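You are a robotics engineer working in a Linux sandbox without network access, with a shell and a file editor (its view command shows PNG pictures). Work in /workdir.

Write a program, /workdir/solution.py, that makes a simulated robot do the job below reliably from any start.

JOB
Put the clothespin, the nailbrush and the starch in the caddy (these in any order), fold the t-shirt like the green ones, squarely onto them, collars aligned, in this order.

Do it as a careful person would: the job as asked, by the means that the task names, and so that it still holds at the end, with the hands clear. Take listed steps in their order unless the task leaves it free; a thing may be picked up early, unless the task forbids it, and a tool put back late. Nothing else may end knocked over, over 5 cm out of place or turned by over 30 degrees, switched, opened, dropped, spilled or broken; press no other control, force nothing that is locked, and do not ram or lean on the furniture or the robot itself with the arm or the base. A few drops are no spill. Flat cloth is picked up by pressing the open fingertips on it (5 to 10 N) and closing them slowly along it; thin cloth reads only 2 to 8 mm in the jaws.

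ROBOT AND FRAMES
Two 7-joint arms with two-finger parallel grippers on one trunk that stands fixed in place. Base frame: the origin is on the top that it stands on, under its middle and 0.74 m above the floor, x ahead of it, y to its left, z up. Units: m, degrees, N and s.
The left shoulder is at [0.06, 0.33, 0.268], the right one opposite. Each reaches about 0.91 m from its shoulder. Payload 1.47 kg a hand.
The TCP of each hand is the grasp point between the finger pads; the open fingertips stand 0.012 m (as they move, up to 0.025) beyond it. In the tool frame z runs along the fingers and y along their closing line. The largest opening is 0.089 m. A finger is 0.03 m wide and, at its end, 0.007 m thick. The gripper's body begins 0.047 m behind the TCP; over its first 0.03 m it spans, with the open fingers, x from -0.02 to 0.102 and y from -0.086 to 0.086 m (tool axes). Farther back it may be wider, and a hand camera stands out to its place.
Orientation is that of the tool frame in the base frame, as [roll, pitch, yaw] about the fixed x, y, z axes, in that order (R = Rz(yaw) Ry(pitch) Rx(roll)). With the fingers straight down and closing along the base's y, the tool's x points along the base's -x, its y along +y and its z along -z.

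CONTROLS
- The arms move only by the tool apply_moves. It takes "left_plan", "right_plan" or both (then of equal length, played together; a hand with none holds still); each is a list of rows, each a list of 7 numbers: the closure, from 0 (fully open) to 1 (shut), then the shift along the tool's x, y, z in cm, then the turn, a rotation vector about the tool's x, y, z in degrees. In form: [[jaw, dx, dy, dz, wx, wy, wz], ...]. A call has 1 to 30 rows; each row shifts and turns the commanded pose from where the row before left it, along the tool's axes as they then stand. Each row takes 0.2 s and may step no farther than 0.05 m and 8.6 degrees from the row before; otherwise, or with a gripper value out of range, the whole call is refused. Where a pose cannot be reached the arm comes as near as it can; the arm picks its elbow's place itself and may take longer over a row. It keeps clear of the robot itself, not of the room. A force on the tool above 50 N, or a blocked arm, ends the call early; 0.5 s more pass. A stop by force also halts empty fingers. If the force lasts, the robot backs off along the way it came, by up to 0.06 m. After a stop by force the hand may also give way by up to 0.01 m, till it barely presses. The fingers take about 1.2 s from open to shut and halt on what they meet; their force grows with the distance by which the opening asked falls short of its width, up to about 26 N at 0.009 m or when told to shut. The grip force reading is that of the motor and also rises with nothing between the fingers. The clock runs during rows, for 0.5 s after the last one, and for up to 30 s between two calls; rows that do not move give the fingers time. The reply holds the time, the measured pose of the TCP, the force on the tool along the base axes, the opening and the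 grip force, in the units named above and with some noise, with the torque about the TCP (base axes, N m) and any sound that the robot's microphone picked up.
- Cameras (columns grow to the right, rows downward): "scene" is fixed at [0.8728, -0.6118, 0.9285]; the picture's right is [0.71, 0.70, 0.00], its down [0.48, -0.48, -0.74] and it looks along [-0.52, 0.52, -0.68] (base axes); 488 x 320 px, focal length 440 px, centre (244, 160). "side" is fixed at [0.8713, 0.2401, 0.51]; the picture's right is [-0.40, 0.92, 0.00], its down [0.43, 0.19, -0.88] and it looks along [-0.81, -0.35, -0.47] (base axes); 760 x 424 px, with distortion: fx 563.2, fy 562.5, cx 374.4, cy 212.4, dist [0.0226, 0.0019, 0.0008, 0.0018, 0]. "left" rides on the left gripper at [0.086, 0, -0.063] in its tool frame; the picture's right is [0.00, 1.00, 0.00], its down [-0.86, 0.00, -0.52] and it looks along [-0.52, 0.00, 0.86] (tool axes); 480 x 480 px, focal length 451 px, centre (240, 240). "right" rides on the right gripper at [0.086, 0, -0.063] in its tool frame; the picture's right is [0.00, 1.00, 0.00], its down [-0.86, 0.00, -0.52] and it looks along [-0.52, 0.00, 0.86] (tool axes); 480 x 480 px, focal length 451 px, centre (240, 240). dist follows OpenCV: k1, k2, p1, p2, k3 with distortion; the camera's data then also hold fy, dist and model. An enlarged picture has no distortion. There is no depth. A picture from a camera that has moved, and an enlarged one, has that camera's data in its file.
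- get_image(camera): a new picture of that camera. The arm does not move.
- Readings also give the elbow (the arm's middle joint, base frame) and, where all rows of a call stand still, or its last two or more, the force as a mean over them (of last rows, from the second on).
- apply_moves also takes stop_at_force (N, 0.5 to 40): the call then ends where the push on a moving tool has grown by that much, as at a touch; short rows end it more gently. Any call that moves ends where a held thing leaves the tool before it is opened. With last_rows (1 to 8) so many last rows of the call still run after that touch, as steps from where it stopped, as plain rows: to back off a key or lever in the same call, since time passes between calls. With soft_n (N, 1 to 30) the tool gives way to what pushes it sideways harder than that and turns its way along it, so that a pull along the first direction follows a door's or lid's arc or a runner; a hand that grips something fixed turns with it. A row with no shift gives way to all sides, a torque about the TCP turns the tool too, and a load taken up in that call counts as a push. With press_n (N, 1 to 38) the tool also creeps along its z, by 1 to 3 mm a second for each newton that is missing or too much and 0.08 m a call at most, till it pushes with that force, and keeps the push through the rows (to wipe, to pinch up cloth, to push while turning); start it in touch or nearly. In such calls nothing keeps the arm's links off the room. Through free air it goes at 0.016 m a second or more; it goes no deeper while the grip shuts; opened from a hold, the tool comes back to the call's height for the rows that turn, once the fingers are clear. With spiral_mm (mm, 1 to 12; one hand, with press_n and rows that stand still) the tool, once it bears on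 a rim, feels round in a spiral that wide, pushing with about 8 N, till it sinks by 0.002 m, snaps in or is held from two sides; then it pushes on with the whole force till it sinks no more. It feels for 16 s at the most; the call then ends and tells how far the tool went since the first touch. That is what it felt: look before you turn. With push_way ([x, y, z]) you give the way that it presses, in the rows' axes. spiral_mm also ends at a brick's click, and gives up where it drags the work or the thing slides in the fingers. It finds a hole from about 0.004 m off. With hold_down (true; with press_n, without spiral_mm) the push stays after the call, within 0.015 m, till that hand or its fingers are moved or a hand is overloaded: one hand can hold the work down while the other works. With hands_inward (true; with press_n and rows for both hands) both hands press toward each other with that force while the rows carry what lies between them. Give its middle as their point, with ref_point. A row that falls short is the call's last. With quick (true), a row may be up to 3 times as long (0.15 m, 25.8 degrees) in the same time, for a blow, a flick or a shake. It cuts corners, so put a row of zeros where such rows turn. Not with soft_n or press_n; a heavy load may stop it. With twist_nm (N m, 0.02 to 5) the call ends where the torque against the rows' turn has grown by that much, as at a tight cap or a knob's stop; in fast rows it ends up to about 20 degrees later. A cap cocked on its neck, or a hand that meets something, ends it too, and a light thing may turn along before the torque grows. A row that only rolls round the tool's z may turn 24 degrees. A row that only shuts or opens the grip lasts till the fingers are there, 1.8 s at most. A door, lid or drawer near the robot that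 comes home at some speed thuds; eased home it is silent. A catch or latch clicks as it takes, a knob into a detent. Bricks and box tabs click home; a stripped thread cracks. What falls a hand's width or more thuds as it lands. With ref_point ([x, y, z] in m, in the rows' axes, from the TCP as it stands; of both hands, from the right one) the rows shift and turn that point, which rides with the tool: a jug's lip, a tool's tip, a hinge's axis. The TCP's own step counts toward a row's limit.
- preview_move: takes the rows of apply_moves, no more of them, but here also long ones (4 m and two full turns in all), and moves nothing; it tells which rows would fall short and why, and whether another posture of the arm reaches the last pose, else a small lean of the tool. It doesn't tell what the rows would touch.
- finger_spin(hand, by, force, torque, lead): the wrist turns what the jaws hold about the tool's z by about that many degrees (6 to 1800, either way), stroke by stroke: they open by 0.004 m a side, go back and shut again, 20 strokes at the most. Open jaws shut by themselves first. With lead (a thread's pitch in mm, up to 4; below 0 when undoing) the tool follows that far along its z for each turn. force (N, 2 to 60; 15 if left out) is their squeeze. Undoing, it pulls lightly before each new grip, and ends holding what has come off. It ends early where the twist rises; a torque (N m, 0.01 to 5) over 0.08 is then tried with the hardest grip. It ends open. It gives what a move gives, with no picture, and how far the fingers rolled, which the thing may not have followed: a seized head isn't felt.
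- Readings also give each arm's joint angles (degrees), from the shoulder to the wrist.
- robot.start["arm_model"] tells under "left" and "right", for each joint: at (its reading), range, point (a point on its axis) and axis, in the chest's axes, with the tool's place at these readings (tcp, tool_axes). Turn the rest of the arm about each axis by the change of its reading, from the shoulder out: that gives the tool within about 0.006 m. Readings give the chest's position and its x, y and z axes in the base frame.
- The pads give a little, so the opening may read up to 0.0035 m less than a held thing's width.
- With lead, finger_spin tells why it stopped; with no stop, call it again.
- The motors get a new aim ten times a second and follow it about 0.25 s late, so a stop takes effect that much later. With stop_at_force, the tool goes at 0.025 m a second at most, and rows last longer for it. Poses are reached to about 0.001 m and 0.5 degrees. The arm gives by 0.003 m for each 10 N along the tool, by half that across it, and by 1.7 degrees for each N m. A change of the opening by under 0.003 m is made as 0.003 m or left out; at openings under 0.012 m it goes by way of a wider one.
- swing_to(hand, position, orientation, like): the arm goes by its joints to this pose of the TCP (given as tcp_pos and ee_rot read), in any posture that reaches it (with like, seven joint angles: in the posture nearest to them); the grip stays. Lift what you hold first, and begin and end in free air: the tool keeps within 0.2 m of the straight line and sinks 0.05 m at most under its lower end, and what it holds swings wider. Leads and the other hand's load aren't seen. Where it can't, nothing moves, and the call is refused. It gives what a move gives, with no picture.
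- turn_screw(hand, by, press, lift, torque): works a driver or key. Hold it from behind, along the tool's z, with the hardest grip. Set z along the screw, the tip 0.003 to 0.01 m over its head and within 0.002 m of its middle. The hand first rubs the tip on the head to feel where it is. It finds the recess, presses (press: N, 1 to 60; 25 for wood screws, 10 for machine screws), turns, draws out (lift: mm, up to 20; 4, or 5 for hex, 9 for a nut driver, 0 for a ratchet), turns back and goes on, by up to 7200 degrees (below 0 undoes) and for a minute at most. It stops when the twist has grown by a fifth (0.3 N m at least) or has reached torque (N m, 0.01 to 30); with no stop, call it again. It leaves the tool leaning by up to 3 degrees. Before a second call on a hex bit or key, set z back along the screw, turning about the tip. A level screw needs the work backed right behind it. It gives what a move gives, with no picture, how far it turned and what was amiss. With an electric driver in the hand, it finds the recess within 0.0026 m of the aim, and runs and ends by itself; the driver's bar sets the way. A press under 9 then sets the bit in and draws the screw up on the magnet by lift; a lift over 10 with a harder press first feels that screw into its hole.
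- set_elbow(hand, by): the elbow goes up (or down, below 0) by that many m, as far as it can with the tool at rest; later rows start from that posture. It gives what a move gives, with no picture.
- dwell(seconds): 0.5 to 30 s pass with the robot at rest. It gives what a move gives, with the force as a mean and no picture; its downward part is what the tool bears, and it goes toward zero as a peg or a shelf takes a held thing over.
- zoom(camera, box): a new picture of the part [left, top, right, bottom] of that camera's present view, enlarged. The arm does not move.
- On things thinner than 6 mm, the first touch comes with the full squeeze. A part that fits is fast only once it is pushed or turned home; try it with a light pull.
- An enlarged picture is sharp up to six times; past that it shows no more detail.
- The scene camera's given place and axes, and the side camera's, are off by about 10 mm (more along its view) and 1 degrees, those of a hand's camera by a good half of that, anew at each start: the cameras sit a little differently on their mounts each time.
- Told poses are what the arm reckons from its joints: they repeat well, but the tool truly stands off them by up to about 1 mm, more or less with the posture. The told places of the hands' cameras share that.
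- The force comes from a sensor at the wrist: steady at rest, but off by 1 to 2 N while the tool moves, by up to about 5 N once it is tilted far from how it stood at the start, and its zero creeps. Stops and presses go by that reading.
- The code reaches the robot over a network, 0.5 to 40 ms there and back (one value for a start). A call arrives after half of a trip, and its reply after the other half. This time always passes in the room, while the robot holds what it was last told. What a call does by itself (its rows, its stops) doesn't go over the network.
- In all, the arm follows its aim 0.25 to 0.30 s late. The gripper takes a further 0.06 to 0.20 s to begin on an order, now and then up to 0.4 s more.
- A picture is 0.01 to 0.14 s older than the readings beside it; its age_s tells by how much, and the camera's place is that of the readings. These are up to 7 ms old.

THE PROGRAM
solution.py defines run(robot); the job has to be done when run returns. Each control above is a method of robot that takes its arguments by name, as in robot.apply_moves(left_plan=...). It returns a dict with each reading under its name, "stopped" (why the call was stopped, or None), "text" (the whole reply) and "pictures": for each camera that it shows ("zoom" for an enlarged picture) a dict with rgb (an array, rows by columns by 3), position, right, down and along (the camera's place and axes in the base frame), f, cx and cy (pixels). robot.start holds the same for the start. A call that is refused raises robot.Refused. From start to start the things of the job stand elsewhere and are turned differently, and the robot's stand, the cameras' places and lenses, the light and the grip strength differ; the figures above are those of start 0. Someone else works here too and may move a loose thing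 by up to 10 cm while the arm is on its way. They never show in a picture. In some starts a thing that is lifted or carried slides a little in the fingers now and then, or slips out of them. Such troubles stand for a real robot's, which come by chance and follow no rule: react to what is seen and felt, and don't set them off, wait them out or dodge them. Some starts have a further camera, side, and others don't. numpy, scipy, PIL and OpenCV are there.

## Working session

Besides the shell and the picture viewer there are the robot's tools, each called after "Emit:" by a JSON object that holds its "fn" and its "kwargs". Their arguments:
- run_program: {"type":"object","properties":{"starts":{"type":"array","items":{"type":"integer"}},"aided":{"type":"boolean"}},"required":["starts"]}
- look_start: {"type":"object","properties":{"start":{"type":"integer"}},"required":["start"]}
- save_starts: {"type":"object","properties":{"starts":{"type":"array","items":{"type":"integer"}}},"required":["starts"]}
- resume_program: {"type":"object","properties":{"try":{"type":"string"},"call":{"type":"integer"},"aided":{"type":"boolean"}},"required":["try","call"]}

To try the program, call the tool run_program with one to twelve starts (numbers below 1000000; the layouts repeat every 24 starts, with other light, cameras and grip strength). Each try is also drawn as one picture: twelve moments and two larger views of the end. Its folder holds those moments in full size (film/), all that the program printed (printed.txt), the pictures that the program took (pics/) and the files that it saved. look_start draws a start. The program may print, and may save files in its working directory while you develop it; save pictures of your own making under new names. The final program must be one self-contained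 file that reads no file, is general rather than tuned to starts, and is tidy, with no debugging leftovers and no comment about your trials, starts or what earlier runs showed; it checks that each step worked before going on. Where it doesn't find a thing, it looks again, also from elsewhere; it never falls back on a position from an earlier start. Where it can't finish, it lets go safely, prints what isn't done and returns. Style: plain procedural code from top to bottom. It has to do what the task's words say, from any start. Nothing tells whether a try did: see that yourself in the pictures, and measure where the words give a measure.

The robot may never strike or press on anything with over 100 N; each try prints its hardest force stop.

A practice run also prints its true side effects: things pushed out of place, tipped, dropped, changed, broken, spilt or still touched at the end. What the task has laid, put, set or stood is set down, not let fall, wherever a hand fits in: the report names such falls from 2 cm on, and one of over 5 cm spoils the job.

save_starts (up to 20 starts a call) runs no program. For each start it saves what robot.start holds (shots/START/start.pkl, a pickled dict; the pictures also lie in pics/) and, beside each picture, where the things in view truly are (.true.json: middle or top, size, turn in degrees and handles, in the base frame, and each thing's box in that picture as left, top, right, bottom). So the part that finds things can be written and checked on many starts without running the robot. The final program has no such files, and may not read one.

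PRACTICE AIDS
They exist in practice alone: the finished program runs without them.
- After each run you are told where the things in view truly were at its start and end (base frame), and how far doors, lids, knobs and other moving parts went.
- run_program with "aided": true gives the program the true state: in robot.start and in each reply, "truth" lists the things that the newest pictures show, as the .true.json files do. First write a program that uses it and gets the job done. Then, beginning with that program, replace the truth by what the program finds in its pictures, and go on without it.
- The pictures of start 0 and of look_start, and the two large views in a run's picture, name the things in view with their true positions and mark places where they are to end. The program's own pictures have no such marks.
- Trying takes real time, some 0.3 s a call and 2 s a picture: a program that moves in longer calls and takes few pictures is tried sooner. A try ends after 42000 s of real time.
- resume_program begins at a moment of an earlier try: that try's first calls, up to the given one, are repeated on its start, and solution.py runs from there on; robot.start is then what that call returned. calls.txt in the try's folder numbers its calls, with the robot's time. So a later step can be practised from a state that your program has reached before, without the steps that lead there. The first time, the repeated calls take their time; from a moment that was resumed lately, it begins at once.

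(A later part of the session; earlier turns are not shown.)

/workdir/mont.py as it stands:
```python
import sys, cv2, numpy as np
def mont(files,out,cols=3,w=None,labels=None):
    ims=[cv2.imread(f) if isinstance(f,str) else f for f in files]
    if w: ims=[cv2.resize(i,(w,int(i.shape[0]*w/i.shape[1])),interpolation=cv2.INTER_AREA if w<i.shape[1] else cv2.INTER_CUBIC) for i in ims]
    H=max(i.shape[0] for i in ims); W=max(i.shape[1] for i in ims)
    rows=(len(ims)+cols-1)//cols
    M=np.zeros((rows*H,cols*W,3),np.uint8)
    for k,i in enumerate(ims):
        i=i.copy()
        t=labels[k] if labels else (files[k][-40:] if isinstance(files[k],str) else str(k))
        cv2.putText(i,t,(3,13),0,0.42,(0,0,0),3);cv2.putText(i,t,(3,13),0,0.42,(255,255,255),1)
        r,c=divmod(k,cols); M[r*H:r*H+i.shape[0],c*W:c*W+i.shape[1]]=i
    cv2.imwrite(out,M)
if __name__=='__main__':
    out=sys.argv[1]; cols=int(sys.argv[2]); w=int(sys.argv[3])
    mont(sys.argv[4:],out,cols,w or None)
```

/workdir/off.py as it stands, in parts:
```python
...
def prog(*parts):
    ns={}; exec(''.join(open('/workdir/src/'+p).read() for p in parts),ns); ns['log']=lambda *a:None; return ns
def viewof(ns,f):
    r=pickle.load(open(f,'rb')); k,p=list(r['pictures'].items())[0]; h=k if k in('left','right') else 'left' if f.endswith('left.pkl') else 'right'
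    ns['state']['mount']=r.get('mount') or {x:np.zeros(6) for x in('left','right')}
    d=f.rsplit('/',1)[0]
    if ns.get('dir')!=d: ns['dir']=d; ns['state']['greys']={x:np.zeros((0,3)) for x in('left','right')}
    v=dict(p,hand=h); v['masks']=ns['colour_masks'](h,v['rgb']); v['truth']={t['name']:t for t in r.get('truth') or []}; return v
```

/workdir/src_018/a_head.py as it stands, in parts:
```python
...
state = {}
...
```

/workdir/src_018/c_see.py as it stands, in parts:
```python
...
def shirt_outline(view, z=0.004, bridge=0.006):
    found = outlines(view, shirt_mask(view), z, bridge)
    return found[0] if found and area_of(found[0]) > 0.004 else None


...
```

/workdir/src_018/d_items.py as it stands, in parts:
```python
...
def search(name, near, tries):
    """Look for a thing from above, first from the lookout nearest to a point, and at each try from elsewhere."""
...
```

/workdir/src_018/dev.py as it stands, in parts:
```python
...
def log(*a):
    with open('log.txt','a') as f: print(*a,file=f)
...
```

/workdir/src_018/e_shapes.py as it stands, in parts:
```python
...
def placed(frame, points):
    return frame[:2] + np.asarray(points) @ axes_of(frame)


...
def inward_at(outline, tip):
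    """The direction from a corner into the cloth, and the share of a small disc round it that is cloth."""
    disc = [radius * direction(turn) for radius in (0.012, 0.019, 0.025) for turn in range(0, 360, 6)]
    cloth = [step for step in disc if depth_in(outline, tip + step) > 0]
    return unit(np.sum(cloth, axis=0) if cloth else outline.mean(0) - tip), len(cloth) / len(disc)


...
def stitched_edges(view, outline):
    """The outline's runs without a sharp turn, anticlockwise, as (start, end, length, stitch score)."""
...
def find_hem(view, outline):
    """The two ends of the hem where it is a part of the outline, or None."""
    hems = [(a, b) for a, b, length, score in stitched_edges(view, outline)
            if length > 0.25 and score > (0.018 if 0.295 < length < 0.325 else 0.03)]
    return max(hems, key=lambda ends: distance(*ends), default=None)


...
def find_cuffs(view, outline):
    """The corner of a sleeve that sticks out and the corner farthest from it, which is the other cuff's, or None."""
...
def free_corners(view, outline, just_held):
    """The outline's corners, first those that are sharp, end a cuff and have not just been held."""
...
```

View /workdir/view/a.png

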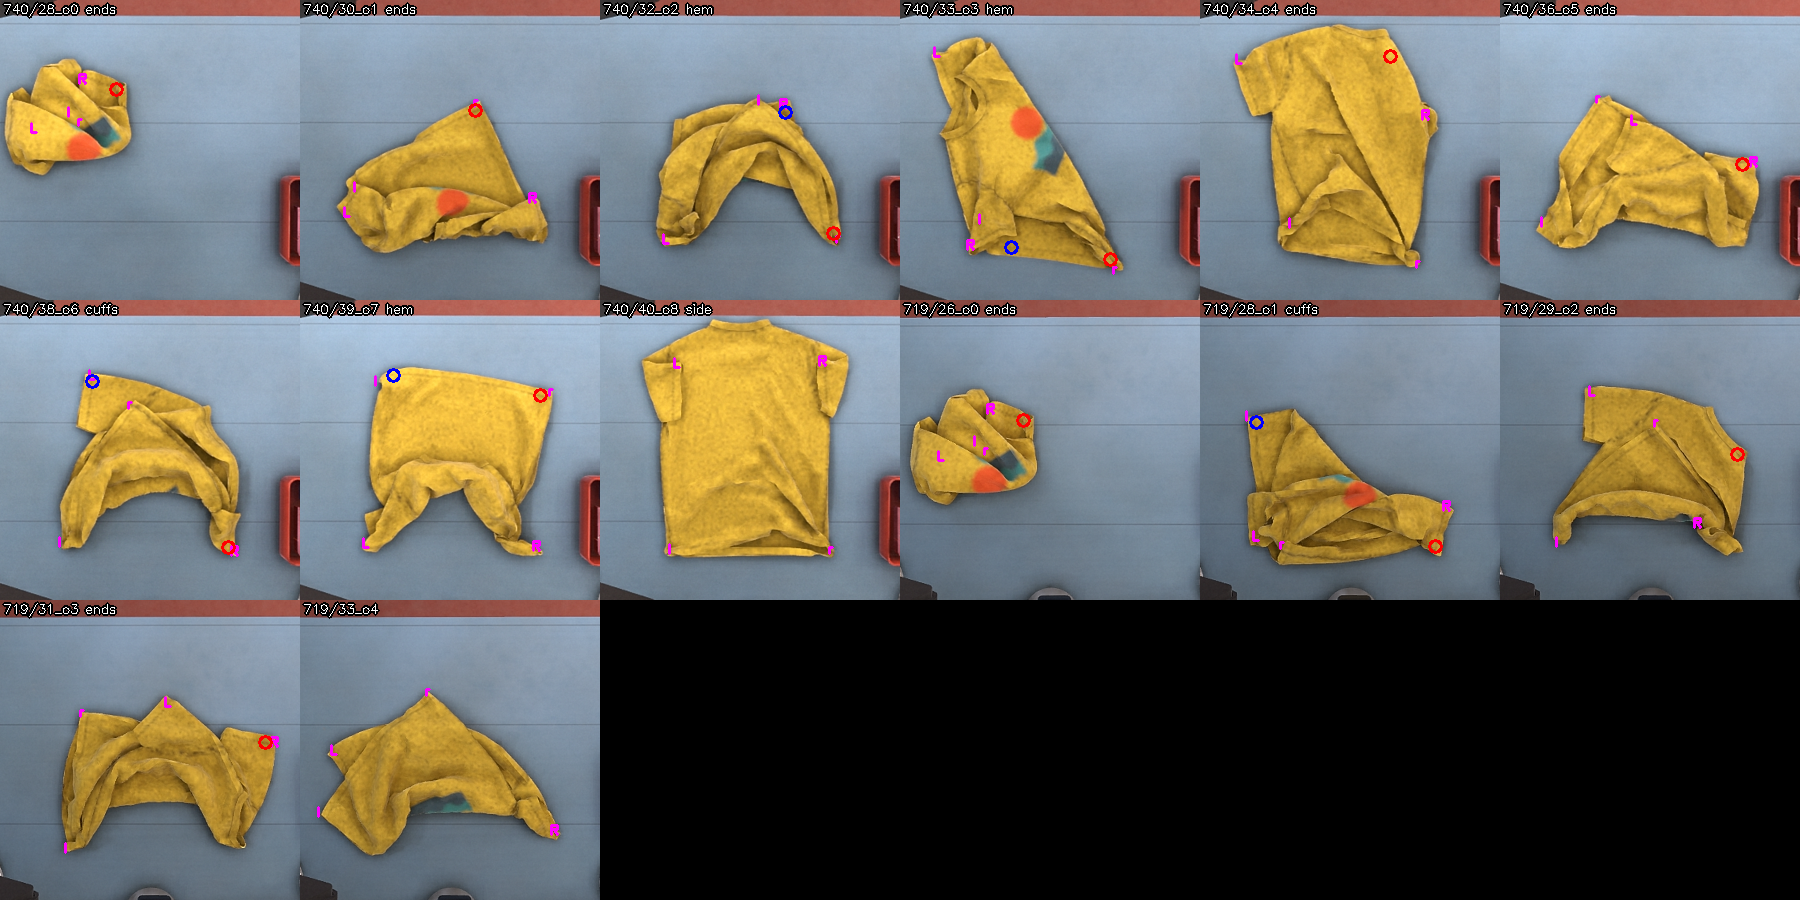

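```bash
cd /workdir; cat > tdec.py <<'E'
#!/usr/bin/env python3
import sys,re
from off import *
ns=prog('a_head.py','b_move.py','c_see.py','e_shapes.py','d_items.py','f_cloth.py'); globals().update(ns)
for f in [f for p in sys.argv[1:] for f in sorted(glob.glob('runs/'+p+'_left.pkl'))]:
    d=f.rsplit('/',1)[0]; L=open(d+'/log.txt').read(); state['work']=np.array(re.search(r'room \[(.*?)\]',L).group(1).split()[:3],float)
    for g in sorted(glob.glob(d+'/0[1-4]_*left.pkl')): viewof(ns,g)
    v=viewof(ns,f); o=shirt_outline(v); t=v['truth'].get('yellow t-shirt'); C=np.array(t['own_corners'])[:,:2]
    nm=lambda q:'rlLR'[int(np.argmin(np.linalg.norm(C-q,axis=1)))]+str(int(np.linalg.norm(C-q,axis=1).min()*1000))
    print(f[5:-9],'hem',find_hem(v,o) and list(map(nm,find_hem(v,o))),'cuffs',find_cuffs(v,o) and list(map(nm,find_cuffs(v,o))))
    print('   corners',[(nm(c),c.round(2).tolist(),round(inward_at(o,c)[1],2)) for c in free_corners(v,o,placed(state['work'],[(0.035,0.14),(0.035,-0.14)]))[:4]])
    print('   edges',[(nm(a),nm(b),l,round(float(s),3)) for a,b,l,s in stitched_edges(v,o) if s>.015])
E
chmod +x tdec.py; ./tdec.py '018_start729/*_o[1-7]' '016_start719/*_o[1-4]' '018_start740/*_o[1-6]'; grep -n "ends[24]\]" runs/018_start729/log.txt | cut -c1-200 | head -30
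```

```text
018_start729/28_o1 hem None cuffs ['R12', 'l8']
   corners [('r5', [0.33000001311302185, -0.05999999865889549], 0.32), ('R12', [0.17000000178813934, -0.2199999988079071], 0.29), ('R78', [0.10999999940395355, -0.17000000178813934], 0.29), ('l74', [0.2199999988079071, 0.11999999731779099], 0.39)]
   edges [('r6', 'r113', 0.122, 0.122), ('r6', 'l106', 0.18, 0.108), ('R80', 'R12', 0.081, 0.043)]
018_start729/29_o2 hem None cuffs None
   corners [('R138', [0.25999999046325684, -0.12999999523162842], 0.44), ('r9', [0.3799999952316284, 0.009999999776482582], 0.32), ('l98', [0.2199999988079071, 0.1599999964237213], 0.32), ('R15', [0.11999999731779099, -0.1899999976158142], 0.22)]
   edges [('R68', 'R139', 0.073, 0.042), ('R68', 'r8', 0.254, 0.026), ('r8', 'r88', 0.099, 0.12), ('r8', 'L126', 0.16, 0.118), ('r8', 'l96', 0.212, 0.089)]
018_start729/31_o3 hem None cuffs ['R8', 'l37']
   corners [('R87', [0.27000001072883606, -0.1599999964237213], 0.25), ('R8', [0.20000000298023224, -0.20999999344348907], 0.33), ('r13', [0.4000000059604645, 0.07000000029802322], 0.32), ('L42', [0.3499999940395355, 0.11999999731779099], 0.48)]
   edges [('r78', 'r13', 0.093, 0.018), ('r13', 'L41', 0.077, 0.1), ('r13', 'l37', 0.187, 0.095), ('L41', 'l37', 0.111, 0.082), ('R8', 'R85', 0.082, 0.066)]
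018_start729/32_o4 hem None cuffs None
   corners [('R170', [0.28999999165534973, -0.20000000298023224], 0.32), ('L220', [0.38999998569488525, -0.15000000596046448], 0.32), ('L11', [0.4699999988079071, 0.07000000029802322], 0.29), ('R10', [0.10999999940395355, -0.18000000715255737], 0.21)]
   edges [('L219', 'L10', 0.213, 0.016), ('L219', 'L12', 0.236, 0.017), ('L104', 'L10', 0.096, 0.021), ('L104', 'L12', 0.119, 0.021), ('r48', 'r34', 0.077, 0.098), ('R168', 'L219', 0.113, 0.144)]
018_start729/34_o5 hem None cuffs None
   corners [('L7', [0.38999998569488525, -0.03999999910593033], 0.31), ('r99', [0.23000000417232513, 0.17000000178813934], 0.27), ('R19', [0.23000000417232513, -0.1899999976158142], 0.42), ('l42', [0.11999999731779099, 0.12999999523162842], 0.18)]
   edges [('L8', 'L98', 0.096, 0.035), ('L8', 'L103', 0.104, 0.036)]
018_start729/36_o6 hem None cuffs ['L65', 'r43']
   corners [('L6', [0.3199999928474426, -0.17000000178813934], 0.21), ('R15', [0.3199999928474426, 0.05999999865889549], 0.29), ('L63', [0.25, -0.15000000596046448], 0.39), ('R44', [0.3700000047683716, 0.10000000149011612], 0.33)]
   edges []
018_start729/37_o7 hem None cuffs ['R8', 'L71']
   corners [('R11', [0.4699999988079071, 0.019999999552965164], 0.28), ('L66', [0.23999999463558197, -0.20999999344348907], 0.32), ('L157', [0.3400000035762787, -0.17000000178813934], 0.32), ('r51', [0.2199999988079071, 0.1599999964237213], 0.39)]
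   edges [('R97', 'R8', 0.107, 0.022), ('R8', 'R93', 0.092, 0.104), ('l33', 'r49', 0.085, 0.016), ('L65', 'L158', 0.115, 0.165)]
016_start719/28_o1 hem None cuffs ['R85', 'l3']
   corners [('R16', [0.1899999976158142, -0.18000000715255737], 0.29), ('R8', [0.1899999976158142, -0.18000000715255737], 0.32), ('L71', [0.20999999344348907, 0.1899999976158142], 0.36), ('R88', [0.10999999940395355, -0.1599999964237213], 0.23)]
   edges [('l3', 'L89', 0.126, 0.093), ('l3', 'L79', 0.137, 0.092), ('l65', 'L79', 0.074, 0.085), ('L68', 'L16', 0.084, 0.069), ('r33', 'r115', 0.116, 0.123), ('R85', 'R8', 0.09, 0.059), ('R85', 'R16', 0.08, 0.059)]
016_start719/29_o2 hem None cuffs ['L9', 'R92']
   corners [('R156', [0.28999999165534973, -0.17000000178813934], 0.31), ('r101', [0.3700000047683716, -0.10999999940395355], 0.31), ('L11', [0.4099999964237213, 0.11999999731779099], 0.28), ('L9', [0.4099999964237213, 0.10999999940395355], 0.3)]
   edges [('R155', 'r100', 0.107, 0.131), ('L9', 'L83', 0.091, 0.028)]
016_start719/31_o3 hem None cuffs None
   corners [('R8', [0.3199999928474426, -0.2199999988079071], 0.31), ('L11', [0.38999998569488525, -0.029999999329447746], 0.29), ('r0', [0.36000001430511475, 0.11999999731779099], 0.28), ('R111', [0.20000000298023224, -0.20000000298023224], 0.47)]
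   edges [('R7', 'R84', 0.083, 0.069), ('R177', 'R110', 0.071, 0.017)]
016_start719/33_o4 hem None cuffs None
   corners [('l6', [0.18000000715255737, 0.23000000417232513], 0.29), ('r2', [0.4000000059604645, 0.03999999910593033], 0.29), ('L9', [0.28999999165534973, 0.2199999988079071], 0.31), ('R12', [0.14000000059604645, -0.1899999976158142], 0.23)]
   edges [('L52', 'l6', 0.082, 0.085)]
018_start740/30_o1 hem None cuffs None
   corners [('r3', [0.4300000071525574, -0.05000000074505806], 0.28), ('R14', [0.25, -0.1599999964237213], 0.33), ('L20', [0.25, 0.20000000298023224], 0.31), ('r86', [0.38999998569488525, 0.029999999329447746], 0.48)]
   edges [('R14', 'r2', 0.188, 0.02), ('r2', 'r86', 0.09, 0.095), ('r2', 'l127', 0.144, 0.085), ('L19', 'L63', 0.083, 0.018), ('R137', 'R75', 0.077, 0.044)]
018_start740/32_o2 hem ['r7', 'R12'] cuffs None
   corners [('R12', [0.4300000071525574, -0.07000000029802322], 0.28), ('l157', [0.4000000059604645, 0.14000000059604645], 0.32), ('l6', [0.4399999976158142, -0.009999999776482582], 0.37), ('L120', [0.30000001192092896, 0.1599999964237213], 0.39)]
   edges [('r7', 'r100', 0.111, 0.151), ('r7', 'R126', 0.152, 0.271), ('r7', 'R38', 0.241, 0.125), ('r7', 'R12', 0.28, 0.113), ('r16', 'r100', 0.087, 0.222), ('r16', 'R126', 0.128, 0.325), ('r16', 'R38', 0.217, 0.138), ('r16', 'R12', 0.256, 0.017)]
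018_start740/33_o3 hem ['R27', 'r8'] cuffs None
   corners [('l191', [0.33000001311302185, -0.029999999329447746], 0.21), ('l201', [0.3799999952316284, -0.0], 0.26), ('L11', [0.5099999904632568, 0.20999999344348907], 0.26), ('L3', [0.5199999809265137, 0.20999999344348907], 0.27)]
   edges [('r13', 'r96', 0.093, 0.12), ('L5', 'L103', 0.106, 0.048), ('R27', 'r8', 0.252, 0.046), ('R45', 'r8', 0.234, 0.048), ('r8', 'r96', 0.103, 0.126)]
018_start740/34_o4 hem None cuffs ['L6', 'r4']
   corners [('L5', [0.5099999904632568, 0.20999999344348907], 0.29), ('R169', [0.5600000023841858, -0.05999999865889549], 0.34), ('L14', [0.49000000953674316, 0.20999999344348907], 0.34), ('r91', [0.14000000059604645, -0.029999999329447746], 0.48)]
   edges [('R168', 'L191', 0.086, 0.053), ('R168', 'L144', 0.135, 0.028), ('L6', 'L97', 0.098, 0.056), ('r89', 'r2', 0.089, 0.086)]
018_start740/36_o5 hem None cuffs None
   corners [('R11', [0.33000001311302185, -0.17000000178813934], 0.35), ('r14', [0.4399999976158142, 0.07999999821186066], 0.34), ('R9', [0.3100000023841858, -0.1899999976158142], 0.41), ('R58', [0.25999999046325684, -0.1899999976158142], 0.45)]
   edges [('R94', 'r13', 0.203, 0.031), ('r9', 'r118', 0.111, 0.101), ('r118', 'l17', 0.152, 0.07), ('l63', 'l17', 0.083, 0.059), ('l17', 'l67', 0.073, 0.026), ('l67', 'l112', 0.079, 0.015)]
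018_start740/38_o6 hem None cuffs ['L9', 'R6']
   corners [('R147', [0.3100000023841858, -0.1599999964237213], 0.44), ('r142', [0.41999998688697815, -0.10000000149011612], 0.28), ('L9', [0.47999998927116394, 0.11999999731779099], 0.28), ('R6', [0.1599999964237213, -0.15000000596046448], 0.19)]
   edges [('R74', 'R146', 0.074, 0.077), ('r141', 'r46', 0.127, 0.021), ('r141', 'L9', 0.233, 0.018), ('r85', 'l71', 0.137, 0.051), ('r85', 'l7', 0.216, 0.067), ('l140', 'l71', 0.072, 0.02), ('l140', 'l7', 0.151, 0.051), ('l71', 'l7', 0.08, 0.016), ('R5', 'R63', 0.071, 0.02), ('R63', 'R146', 0.088, 0.098), ('R63', 'R169', 0.112, 0.055)]
133:  [ends2] rows 1 t 206.5 real 22 r [0.251, -0.113, 0.121] [310, 0, 0] F[0.3, 0.4, 0.1] o0.0337 g0.1 e0.09 
134:  [ends2] rows 3 t 207.6 real 20 r [0.25, -0.113, 0.01] [310, 0, 0] F[0.1, 0.5, 1.0] o0.0337 g0.1 e0.11 
135:  [ends2] rows 3 t 210.4 real 111 r [0.25, -0.112, 0.005] [310, 0, 0] F[0.1, -0.6, 6.4] o0.0027 g28.1 e0.11 
136:  [ends2] rows 7 t 213.2 real 98 r [0.354, 0.105, 0.538] [270, 12, 17] F[-0.6, 0.9, 0.2] o0.0027 g28.0 e0.09 
137:  [ends2] rows 12 t 217.0 real 111 l [0.355, 0.096, 0.38] [90, 0, -31] F[-0.2, 0.2, -1.1] o0.0884 g0.0 e-0.04 r [0.341, -0.152, 0.241] [270, -4, 12] F[-0.3, 1.1, -0.5] o0.0027 g27.8 e0.05 
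139:  [ends2] rows 2 t 218.0 real 30 r [0.341, -0.153, 0.24] [270, -6, 20] F[-0.7, 1.4, -0.7] o0.0027 g27.8 e0.05 
141:  [ends2] rows 1 t 221.5 real 68 l [0.366, 0.065, 0.119] [85, 0, 0] F[-0.1, 0.0, 0.0] o0.0337 g0.1 e0.08 
142:  [ends2] rows 3 t 222.6 real 22 l [0.366, 0.065, 0.008] [85, 0, 0] F[-0.1, 0.0, 0.2] o0.0337 g0.0 e0.14 
143:  [ends2] rows 3 t 225.0 real 63 l [0.366, 0.065, 0.002] [84, 0, 0] F[-1.1, 0.8, 6.6] o0.0048 g17.9 e0.14 
144:  [ends2] rows 6 t 227.6 real 106 l [0.486, 0.132, 0.377] [90, 0, 0] F[0.0, -0.2, -0.1] o0.0048 g18.1 e0.11 r [0.486, -0.18, 0.38] [270, 0, 0] F[0.3, 0.5, -0.3] o0.0027 g27.5 e0.11 
145:  [ends2] rows 1 t 228.3 real 24 l [0.486, 0.146, 0.38] [90, 0, 0] F[-0.1, -0.2, -0.4] o0.0048 g18.6 e0.11 r [0.486, -0.193, 0.379] [270, 0, 0] F[0.0, 0.4, -0.2] o0.0027 g27.6 e0.11 
146:  [ends2] rows 1 t 229.2 real 23 l [0.487, 0.161, 0.38] [90, 0, 0] F[0.0, -0.4, -0.2] o0.0044 g17.7 e0.10 r [0.486, -0.209, 0.38] [270, 0, 0] F[0.3, 0.9, -0.2] o0.0027 g27.5 e0.11 
147:  [ends2] rows 1 t 230.1 real 21 l [0.486, 0.176, 0.38] [90, 0, 0] F[-0.5, -2.5, -0.4] o0.0044 g17.5 e0.10 r [0.486, -0.224, 0.38] [270, 0, 0] F[0.5, 2.4, 0.1] o0.0027 g28.5 e0.11 
149:  [ends2] rows 14 t 234.3 real 97 l [0.132, 0.117, 0.015] [90, 0, 0] F[0.0, 0.1, 0.4] o0.0044 g17.9 e-0.00 r [0.131, -0.163, 0.017] [270, -4, -8] F[0.8, -0.6, 0.2] o0.0027 g27.9 e0.07 
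150:  [ends2] rows 5 t 237.2 real 54 l [0.131, 0.117, 0.125] [90, -24, 0] F[0.0, -0.9, -0.3] o0.0255 g0.0 e-0.01 r [0.132, -0.16, 0.126] [270, -25, -8] F[1.0, -0.2, -1.4] o0.0255 g0.0 e0.09 
184:  [ends4] rows 1 t 285.4 real 16 r [0.288, -0.184, 0.12] [290, -3, 0] F[0.3, 0.1, -0.1] o0.0343 g0.0 e-0.01 
185:  [ends4] rows 3 t 286.7 real 11 r [0.289, -0.183, 0.01] [290, 0, 0] F[-0.1, 0.1, 0.1] o0.0343 g0.2 e0.06 
186:  [ends4] rows 3 t 289.1 real 76 r [0.29, -0.183, 0.002] [290, 0, 0] F[-1.0, 0.4, 5.5] o0.002 g27.9 e0.07 
187:  [ends4] rows 7 t 291.4 real 70 r [0.356, 0.109, 0.536] [270, 12, 17] F[-0.9, 1.0, 0.0] o0.002 g28.2 e0.11 
188:  [ends4] rows 12 t 295.1 real 115 l [0.355, 0.095, 0.38] [90, 0, -31] F[0.0, 0.2, -0.7] o0.0887 g0.0 e-0.04 r [0.342, -0.154, 0.24] [270, -4, 12] F[-0.4, 1.0, -0.7] o0.002 g28.2 e-0.01 
190:  [ends4] rows 2 t 296.1 real 28 r [0.341, -0.153, 0.239] [270, -6, 20] F[-0.8, 1.6, -0.9] o0.002 g27.7 e-0.02 
192:  [ends4] rows 1 t 299.6 real 65 l [0.371, 0.124, 0.119] [85, 0, 0] F[-0.1, 0.1, 0.1] o0.034 g0.0 e0.06 
193:  [ends4] rows 3 t 300.8 real 35 l [0.371, 0.125, 0.008] [85, 0, 0] F[-0.2, 0.2, 0.2] o0.034 g0.0 e0.12 
194:  [ends4] rows 3 t 306.8 real 132 l [0.373, 0.123, 0.002] [84, 0, 0] F[0.2, 0.2, 6.1] o0.0041 g7.6 e0.13 
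195:  [ends4] rows 6 t 308.7 real 30 l [0.486, 0.131, 0.377] [90, 0, 0] F[-0.1, -0.1, -0.2] o0.0037 g6.7 e0.11 r [0.486, -0.18, 0.38] [270, 0, 0] F[-0.1, 0.3, -0.4] o0.002 g28.4 e0.10 
196:  [ends4] rows 1 t 309.5 real 10 l [0.486, 0.146, 0.38] [90, 0, 0] F[-0.1, -0.2, 0.0] o0.0037 g6.5 e0.11 r [0.485, -0.194, 0.38] [270, 0, 0] F[0.1, 0.4, -0.4] o0.002 g28.2 e0.09 
197:  [ends4] rows 1 t 310.2 real 12 l [0.486, 0.16, 0.38] [90, 0, -1] F[-0.1, -0.5, 0.0] o0.0037 g6.5 e0.10 r [0.486, -0.209, 0.38] [270, 0, 0] F[0.1, 0.3, -0.3] o0.002 g28.2 e0.09 
198:  [ends4] rows 1 t 311.0 real 11 l [0.486, 0.177, 0.38] [90, 0, 0] F[-0.1, -0.3, -0.5] o0.0037 g6.6 e0.10 r [0.486, -0.224, 0.38] [270, 0, 0] F[0.1, 0.6, -0.4] o0.002 g28.4 e0.09 
199:  [ends4] rows 1 t 311.8 real 12 l [0.486, 0.191, 0.38] [90, 0, 0] F[0.0, -0.3, -0.3] o0.0037 g7.3 e0.09 r [0.486, -0.239, 0.38] [270, 0, 0] F[0.0, 0.5, -0.3] o0.002 g27.9 e0.08 
200:  [ends4] rows 1 t 312.5 real 11 l [0.486, 0.206, 0.379] [90, 0, 0] F[-0.5, -0.6, -0.5] o0.0037 g6.7 e0.09 r [0.486, -0.254, 0.381] [270, 0, 0] F[0.1, 0.8, -0.4] o0.002 g28.0 e0.08 
```

```bash
cd /workdir; ls runs/01[2346]_*/*_ends0* runs/01[2346]_*/*_s1* 2>/dev/null | wc -l; ./tends.py 3 '016_start*/*_ends0*'; cp view/a.png view/b.png;  ./tends.py 3 '013_start*/*_ends0*'
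```

```text
51
```

View /workdir/view/b.png

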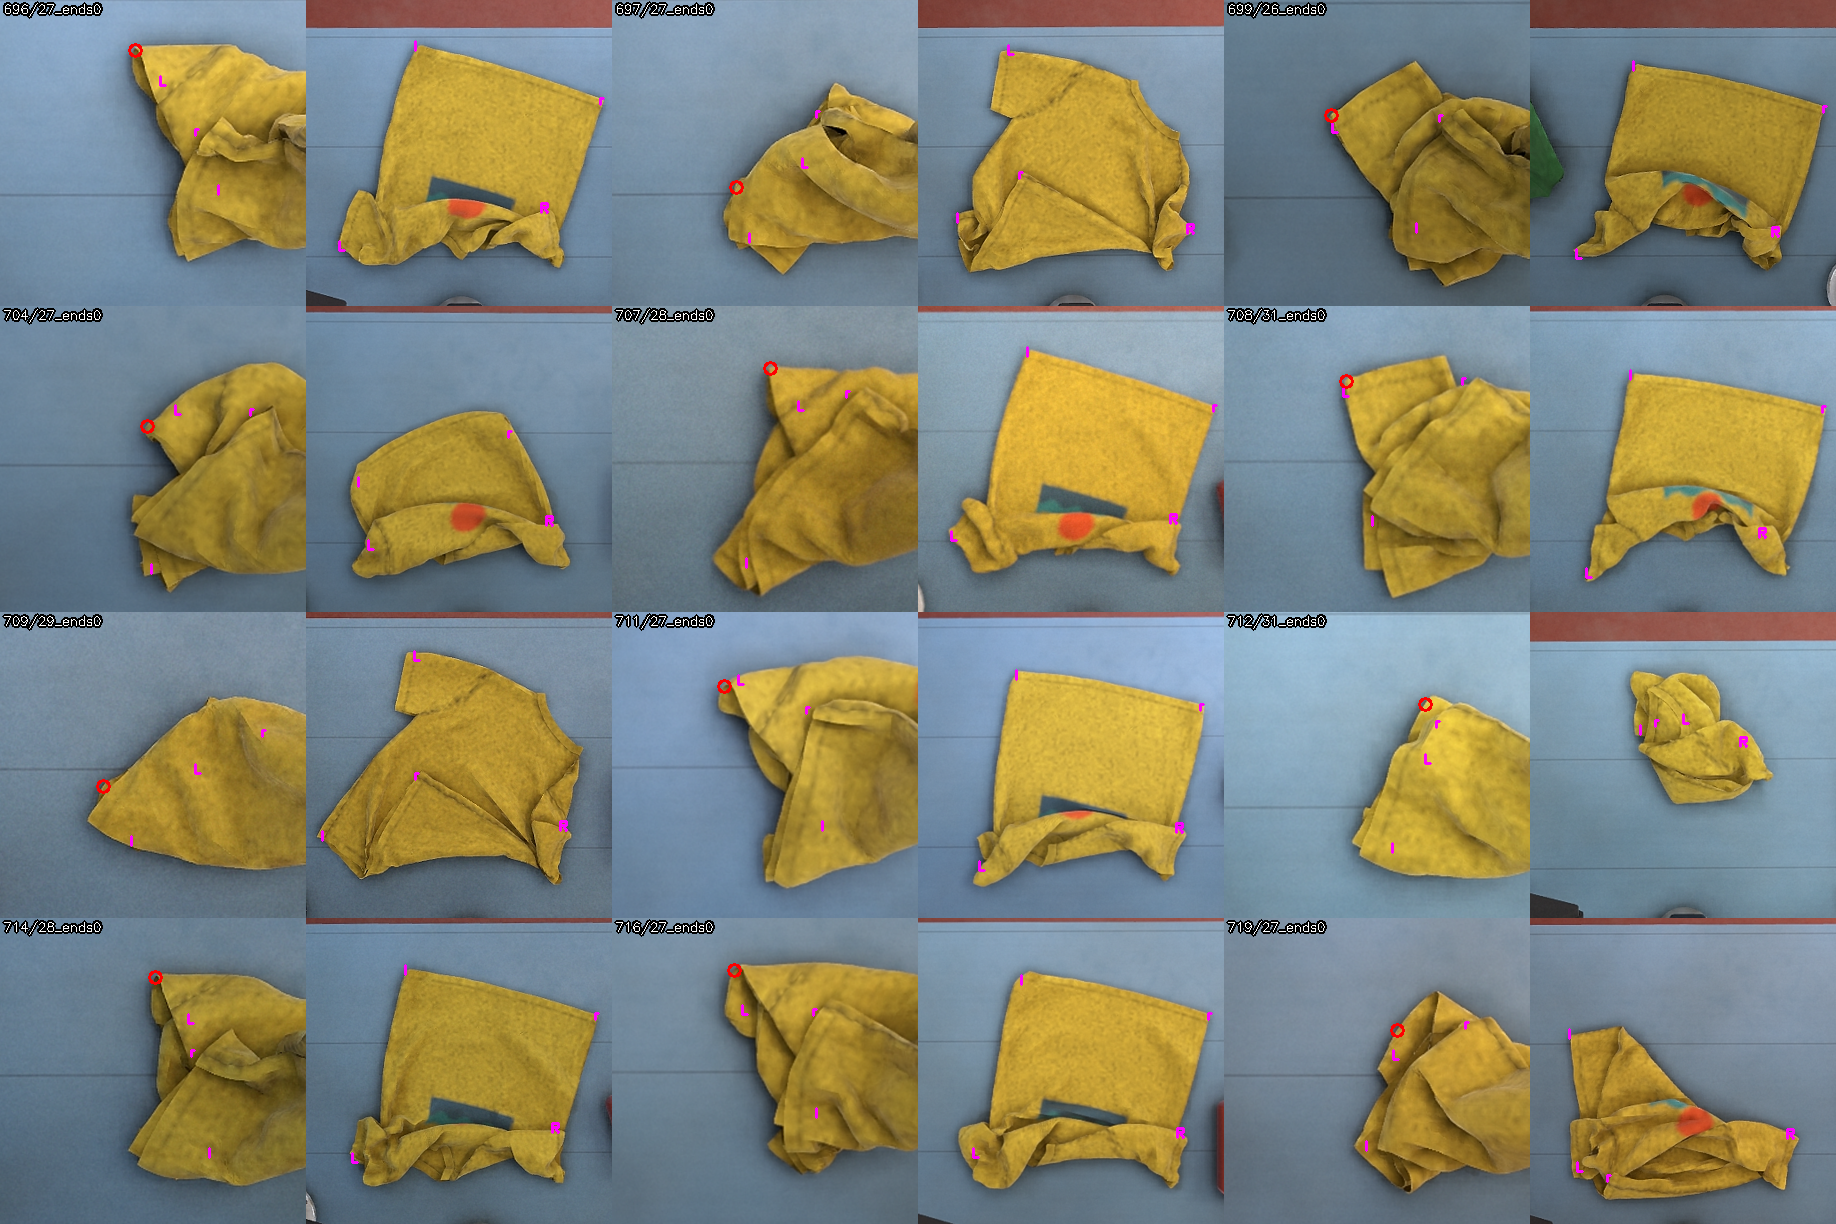

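View /workdir/view/a.png

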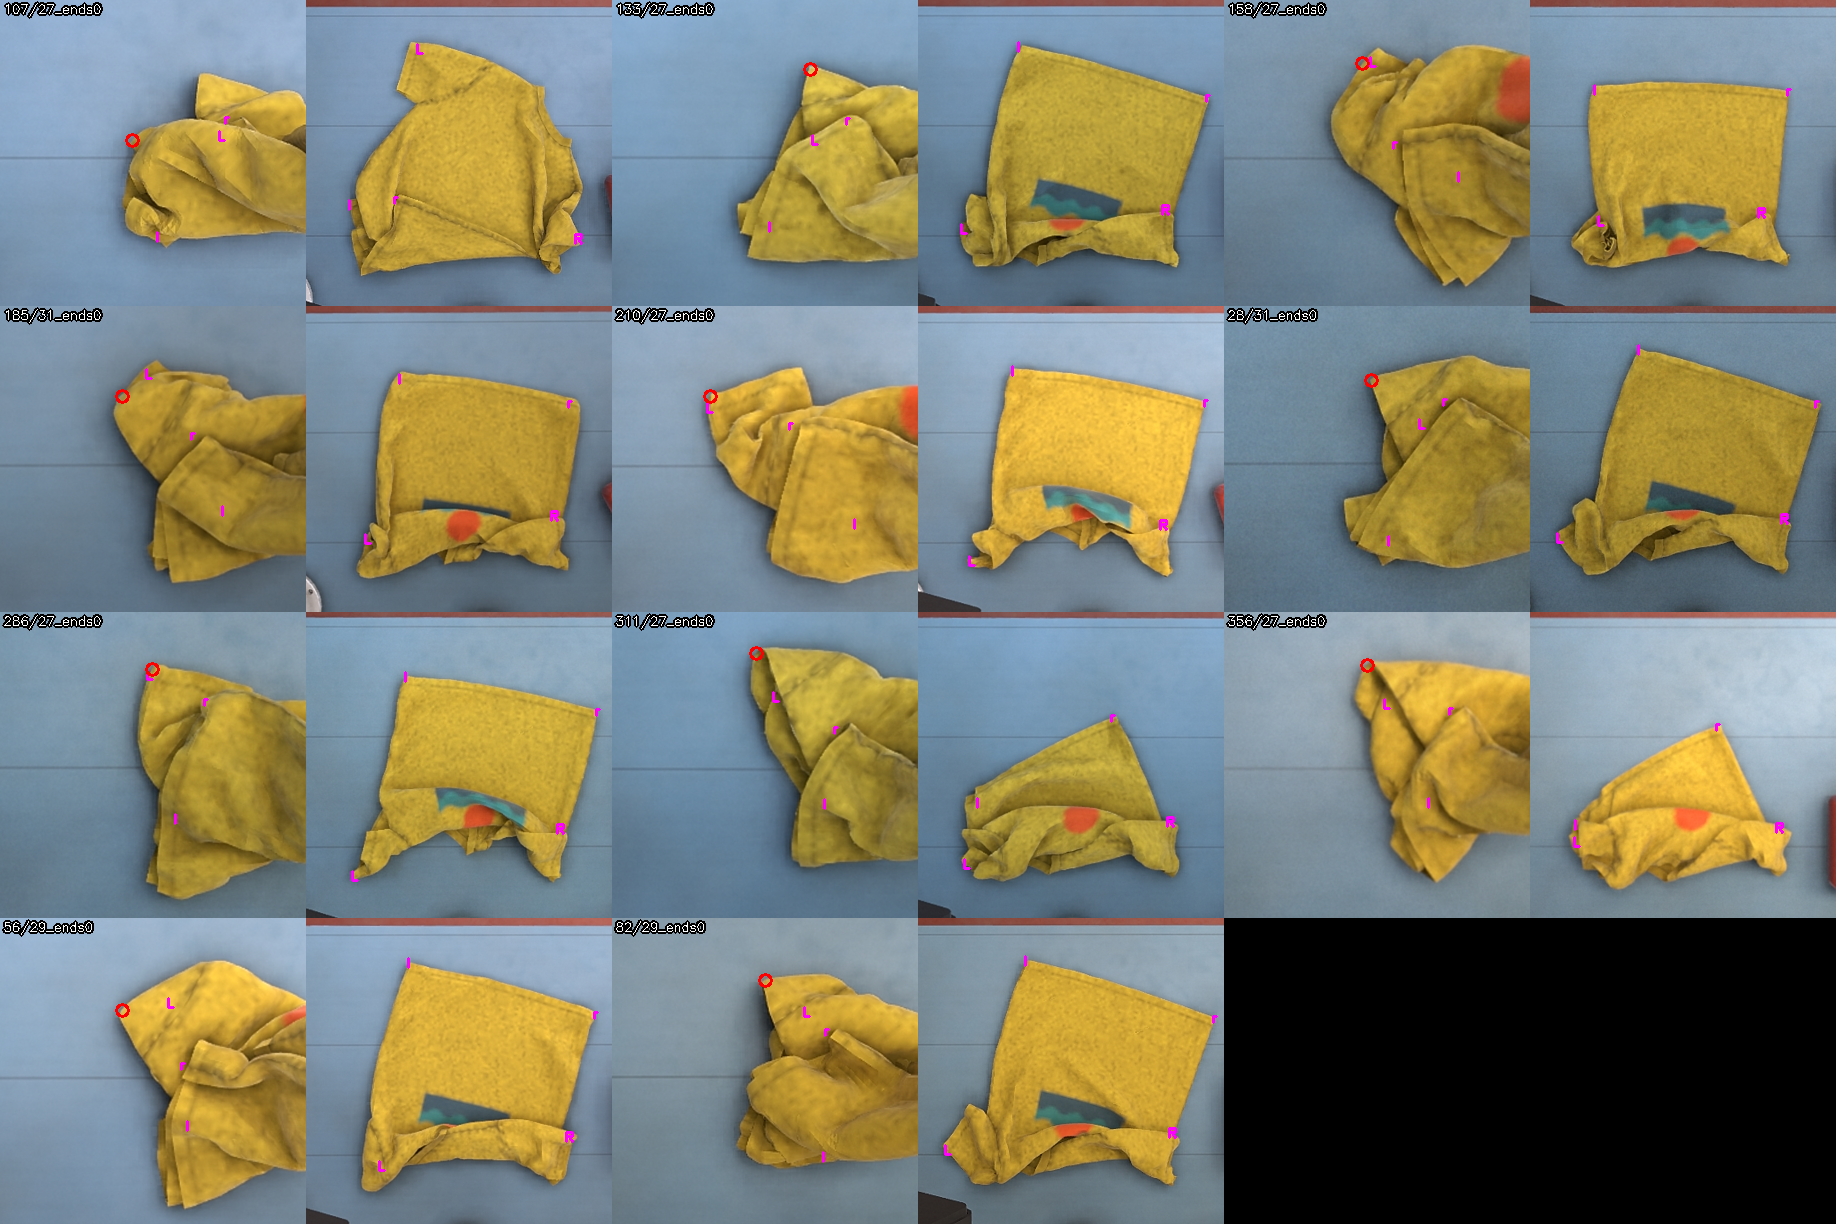

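```bash
cd /workdir; ls -d runs/007_*; ls runs/007_start20 | head -40; cat show.py | head -30
```

```text
runs/007_start108
runs/007_start136
runs/007_start156
runs/007_start188
runs/007_start20
runs/007_start208
runs/007_start228
runs/007_start260
runs/007_start280
runs/007_start36
runs/007_start64
runs/007_start92
01_survey_left.pkl
02_survey_right.pkl
03_survey_left.pkl
04_survey_right.pkl
05_survey_left.pkl
06_survey_right.pkl
07_survey_left.pkl
08_survey_right.pkl
09_survey_left.pkl
10_survey_right.pkl
11_items_right.pkl
12_items_right.pkl
13_items_right.pkl
14_items_right.pkl
15_items_right.pkl
16_items_right.pkl
17_items_right.pkl
18_items_right.pkl
19_items_right.pkl
20_items_right.pkl
21_items_right.pkl
22_items_right.pkl
23_items_right.pkl
24_items_right.pkl
25_items_right.pkl
26_items_right.pkl
27_items_right.pkl
28_items_right.pkl
29_items_right.pkl
30_items_right.pkl
31_items_right.pkl
32_items_right.pkl
33_items_right.pkl
34_items_right.pkl
35_items_right.pkl
36_items_right.pkl
37_items_right.pkl
38_heap_left.pkl
calls.txt
film
#!/usr/bin/env python3
# usage: show.py out cols width pattern...   (patterns relative to runs/)
import sys,glob,pickle,cv2,numpy as np
from mont import mont
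def img(f):
    r=pickle.load(open(f,'rb')); return np.ascontiguousarray(list(r['pictures'].values())[0]['rgb'][...,::-1])
def square(i,w):
    s=w/max(i.shape[:2]); return cv2.resize(i,None,fx=s,fy=s,interpolation=cv2.INTER_AREA if s<1 else cv2.INTER_CUBIC)
if __name__=='__main__':
    fs=[f for p in sys.argv[4:] for f in sorted(glob.glob('runs/'+p+'.pkl'))]
    mont([square(img(f),int(sys.argv[3])) for f in fs],'view/'+sys.argv[1]+'.png',int(sys.argv[2]),None,[f.split('start')[1][:-4] for f in fs]); print(len(fs))
```

```bash
cd /workdir; for d in runs/007_*; do echo $d $(ls $d | grep pkl | grep -v -e items -e survey | sed 's/.pkl//' | tr '\n' ' '); done | cut -c1-330; sed -n 95,190p src/x007.py
```

```text
runs/007_start108 34_heap_left 35_tail_hangscene 36_tail_hangside 37_tail_left
runs/007_start136 31_heap_left 32_tail_hangscene 33_tail_hangside 34_tail_right 35_lay1_heldscene 36_lay1_heldside 37_s1_left 38_c0_heldscene 39_c0_heldside 40_c0_left 41_foldb_left 42_cross_midscene 43_cross_midside 44_cross_left 45_move_left 46_move_hangscene 47_move_hangside 48_move_left 49_move_overside 50_end_left 51_end_si
runs/007_start156 34_heap_left 35_tail_hangscene 36_tail_hangside 37_tail_left 38_lay1_heldscene 39_lay1_heldside 40_s1_left 41_c0_heldscene 42_c0_heldside 43_c0_left 44_foldb_left
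runs/007_start188
runs/007_start20 38_heap_left
runs/007_start208 27_heap_left 28_tail_hangscene 29_tail_hangside 30_tail_left
runs/007_start228 34_heap_left 35_tail_hangscene 36_tail_hangside 37_tail_right 38_lay1_heldscene 39_lay1_heldside 40_s1_left 41_c0_heldscene 42_c0_heldside 43_c0_left 44_c1_heldscene 45_c1_heldside 46_c1_left 47_foldb_left 48_cross_midscene 49_cross_midside 50_cross_left 51_move_left 52_move_hangscene 53_move_hangside 54_move_l
runs/007_start260 27_heap_left
runs/007_start280 27_heap_left 28_tail_hangscene 29_tail_hangside 30_tail_right
runs/007_start36 34_heap_left 35_tail_hangscene 36_tail_hangside 37_tail_right 38_lay1_heldscene 39_lay1_heldside 40_s1_left 41_c0_heldscene 42_c0_heldside 43_c0_left 44_foldb_left 45_cross_midscene 46_cross_midside 47_cross_left 48_move_left 49_move_hangscene 50_move_hangside 51_move_left 52_move_overscene 53_move_overside 54_e
runs/007_start64 35_heap_left 36_tail_hangscene 37_tail_hangside 38_tail_left
runs/007_start92 38_heap_left 39_tail_hangscene 40_tail_hangside 41_tail_right 42_lay1_heldscene 43_lay1_heldside 44_s1_left
    for th in (75, 110, 145, 178):
        c, s = np.cos(np.radians(th)), np.sin(np.radians(th))
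        legs.append(both({RIGHT: at(-F - 0.14 * c, 0.122), LEFT: at(-F - 0.046 * c, 0.41)}, {RIGHT: 0.012 + 0.125 * s, LEFT: 0.012 + 0.04 * s}, turns, angle=73))
    must(move(*legs))
    release(HANDS)
def fold_far(cuff, hem):
    a = direction(angle_of(hem - cuff) - 17.3); n = -left_of(a); O = (hem - 0.156 * n - 0.425 * a + cuff - 0.253 * n - 0.113 * a) / 2
    def at(lat, drop): return O + lat * n + drop * a
    pts = {RIGHT: cuff - 0.015 * n + 0.009 * a, LEFT: hem - 0.012 * n - 0.015 * a}; ang = angle_of(a); turns = {LEFT: 0, RIGHT: 180}
    approach(pts, turns, angle=ang); F = 0.09; legs = []
    for th in (30, 60, 90, 120, 150, 178):
        c, s = np.cos(np.radians(th)), np.sin(np.radians(th))
        legs.append(both({RIGHT: pts[RIGHT] - n * 0.144 * (1 - c), LEFT: pts[LEFT] - n * 0.051 * (1 - c)}, {RIGHT: 0.016 + 0.115 * s, LEFT: 0.013 + 0.04 * s}, turns, angle=ang))
    must(move(*legs)); release(HANDS)
    return a
def strip_of(view, guess, z=0.008):
    o = shirt_outline(view, z); a = tightest_axis(o)
    a = max((a, -a, left_of(a), -left_of(a)), key=lambda v: v @ guess); m, length, width = box_along(o, a)
    log('box', m.round(3), round(angle_of(a), 1), round(length, 3), round(width, 3), 'fill', round(area_of(o) / length / width, 3))
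    return o, m, a, length, width
def edge_point(o, p, way):
    while depth_in(o, p) > 0: p = p + 0.001 * way
    return p
def cross_fold(view, guess):
    o, m, a, length, width = strip_of(view, guess); n = -left_of(a); half = min(width, 0.2) / 2 - 0.022
    pts = {h: edge_point(o, m + s * half * n, -a) + 0.014 * a for h, s in ((LEFT, -1), (RIGHT, 1))}
    ang = angle_of(-n); turns = {LEFT: -115, RIGHT: 0}
    log('cross', pts, ang)
    approach(pts, turns, z=0.011, apart=12, opening=0.04, angle=ang)
    travel = 2 * (0.226 - ((sum(pts.values()) / 2 - m) @ a + length / 2)) - 0.012; R = travel / 2
    legs = [both({h: p + a * R * (1 - np.cos(th)) for h, p in pts.items()}, 0.012 + 0.016 * th / np.pi + 0.82 * R * np.sin(th), turns, apart=15, angle=ang) for th in np.radians((25, 50, 75, 100, 125, 150, 168, 180))]
    must(move(*legs[:4])); watch([*m, 0.1], 0.25, 'mid'); must(move(*legs[4:]))
    release(HANDS); now = {h: pose_now(h) for h in HANDS}
    move({RIGHT: changed(now[RIGHT], 0.03, shift=(0.04, -0.12))}, step=0.1)
    return a
def transfer(view, guess):
    o, m, a, length, width = strip_of(view, guess, 0.015)
    pile = state['pile']; collar = pile['axis'] * -np.sign(pile['axis'][0]); turn = (angle_of(collar) - angle_of(a) + 180) % 360 - 180
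    out, L = {'a': (a, length), 'b': (-a, length), 'c': (-left_of(a), width)}[V['edge']]
    e = edge_point(o, m, out); to = direction(angle_of(out) + turn); e2 = pile['middle'] + to * ((e - m) @ out)
    t = V['tilt']; wide = 0.05; p = e - out * (0.016 if t == 0 else 0.014); p2 = e2 - to * 0.008; s2 = p2 - to * (L + 0.01)
    yaw = angle_of(out) + 90; yaw += half_turns(LEFT, [(p, yaw), (s2, yaw + turn), (p2, yaw + turn)])
    low = pose_at(LEFT, p, 0.02, yaw, wide, -t * out)
    must(move({LEFT: changed(low, 0.08), RIGHT: eye_pose(RIGHT, (0.45, -0.1), 0.4, 270)}, step=0.13))
    V['press'] = True; pinch({LEFT: low}, 8); look(LEFT)
    must(move({LEFT: pose_at(LEFT, p - out * 0.04, 0.09, yaw, 0)}, {LEFT: pose_at(LEFT, p - out * L * 0.8, L + 0.07, yaw, 0)}))
    watch([*m, 0.17], 0.2, 'hang'); look(LEFT)
    top = 0.042
    must(move({LEFT: pose_at(LEFT, s2, top + L + 0.025, yaw + turn, 0)}, *[{LEFT: pose_at(LEFT, s2, top + L + 0.025, yaw + turn, 0)}] * 3))
    watch([*pile['middle'], 0.15], 0.22, 'over')
    must(move(*[{LEFT: pose_at(LEFT, p2 - to * back, top + z, yaw + turn, 0, -to * lean * (V['edge'] != 'a'))} for back, z, lean in
                ((L - 0.015, L - 0.005, 5), (L * 0.6, L * 0.72, 15), (L * 0.25, L * 0.42, 25), (0.012, 0.04, 30), (0, 0.016, 30))], step=0.03))
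    release([LEFT])
    move({LEFT: eye_pose(LEFT, (max(pile['middle'][0], 0.3), pile['middle'][1]), 0.45, 90)}, step=0.13)
    tag('end'); strip_of(look(LEFT), collar, 0.05); log(truth(), pile['middle'], angle_of(collar)); watch([*pile['middle'], 0.04], 0.17)
def scan(robot):
    for hand in HANDS:
      for az in ((0, 45) if hand == RIGHT else (0, 20)):
        for rel in (90, 180):
            for t in (0, 12, 24):
                out = ''
                for r in (0.2, 0.18, 0.165, 0.15, 0.135, 0.12):
                    s = np.array([*(SHOULDER[hand] + r * direction(az)), 0.005, az + rel, *(-t * direction(az)), 0.04]); s[:3] -= attitude(s).apply([0, 0, TIP])
                    a = pose_now(hand); b = changed(s, 0.1, shift=0.08 * direction(az)); mid = (a + b) / 2
                    txt = robot.preview_move(**{hand + '_plan': [row_between(a, mid), row_between(mid, b), row_between(b, s)]})['text']
                    out += f' {r}:' + ('ok' if 'short' not in txt else txt[txt.find('row'):][:70].replace('\n', ' '))
                log('scan', hand, az, rel, t, out)
def run(robot):
    state.update(robot=robot, readings=robot.start, opening={h: MAX_OPENING for h in HANDS}, mount={h: np.zeros(6) for h in HANDS}); keep_truth(robot.start)
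    k = startno() // 24 % 12; lay = startno() % 24
    dx = {12: 0.03, 16: 0.0, 20: 0.05}.get(lay, 0)
    V.update(shake=k // 2 % 2, press=k % 3 != 0, edge='abc'[k // 2 % 3], tilt=25 * (k // 6), O=np.array([0.205 + dx, -0.05]), mid=np.array([0.33 + dx, 0.13]), end1=np.array([0.21 + dx, 0.11]))
    log(k, V)
    try:
        tag('survey'); survey()
        move({LEFT: parked(LEFT)}, step=0.13)
        if k == 0: scan(robot)
        tag('items')
        try: fill_caddy()
        except Exception: log(traceback.format_exc())
        tag('heap'); first_lay(RIGHT if k % 2 == 0 else LEFT, shirt_outline(look_over(), 0.008))
        tag('s1'); view = look_over()
        for i in range(3):
            t = truth(); C = np.array(t['own_corners'])[:, :2]; centre = np.array(t['centre'][:2])
            options = [(3, 0), (2, 1)] if (i or k % 2 == 0) else [(2, 1), (3, 0)]
            ok = [o for o in options if -35 < line_angle({RIGHT: C[o[0]], LEFT: C[o[1]]}) < 200 and distance(C[o[0]], C[o[1]]) > 0.16 and distance(C[o[0]], SHOULDER[RIGHT]) < 0.75]
            if not ok: raise NotDone('no side')
            tag(f'c{i}'); log('side', ok[0]); side_lay(C[ok[0][0]], C[ok[0][1]], centre)
            view = look_over()
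            if ok[0] == (3, 0): break
        C = np.array(truth()['own_corners'])[:, :2]
        tag('foldb'); a = fold_far(C[2], C[1]); view = look_over()
        tag('cross'); a = cross_fold(view, a); view = look_over((0.35, 0.24), 0.5)
        tag('move'); transfer(view, a)
    except Exception:
        log(traceback.format_exc())
```

```bash
cd /workdir; ./show.py a 5 330 '007_*/*_c[01]_heldside' '007_*/*_c[01]_left'
```

```text
10
```

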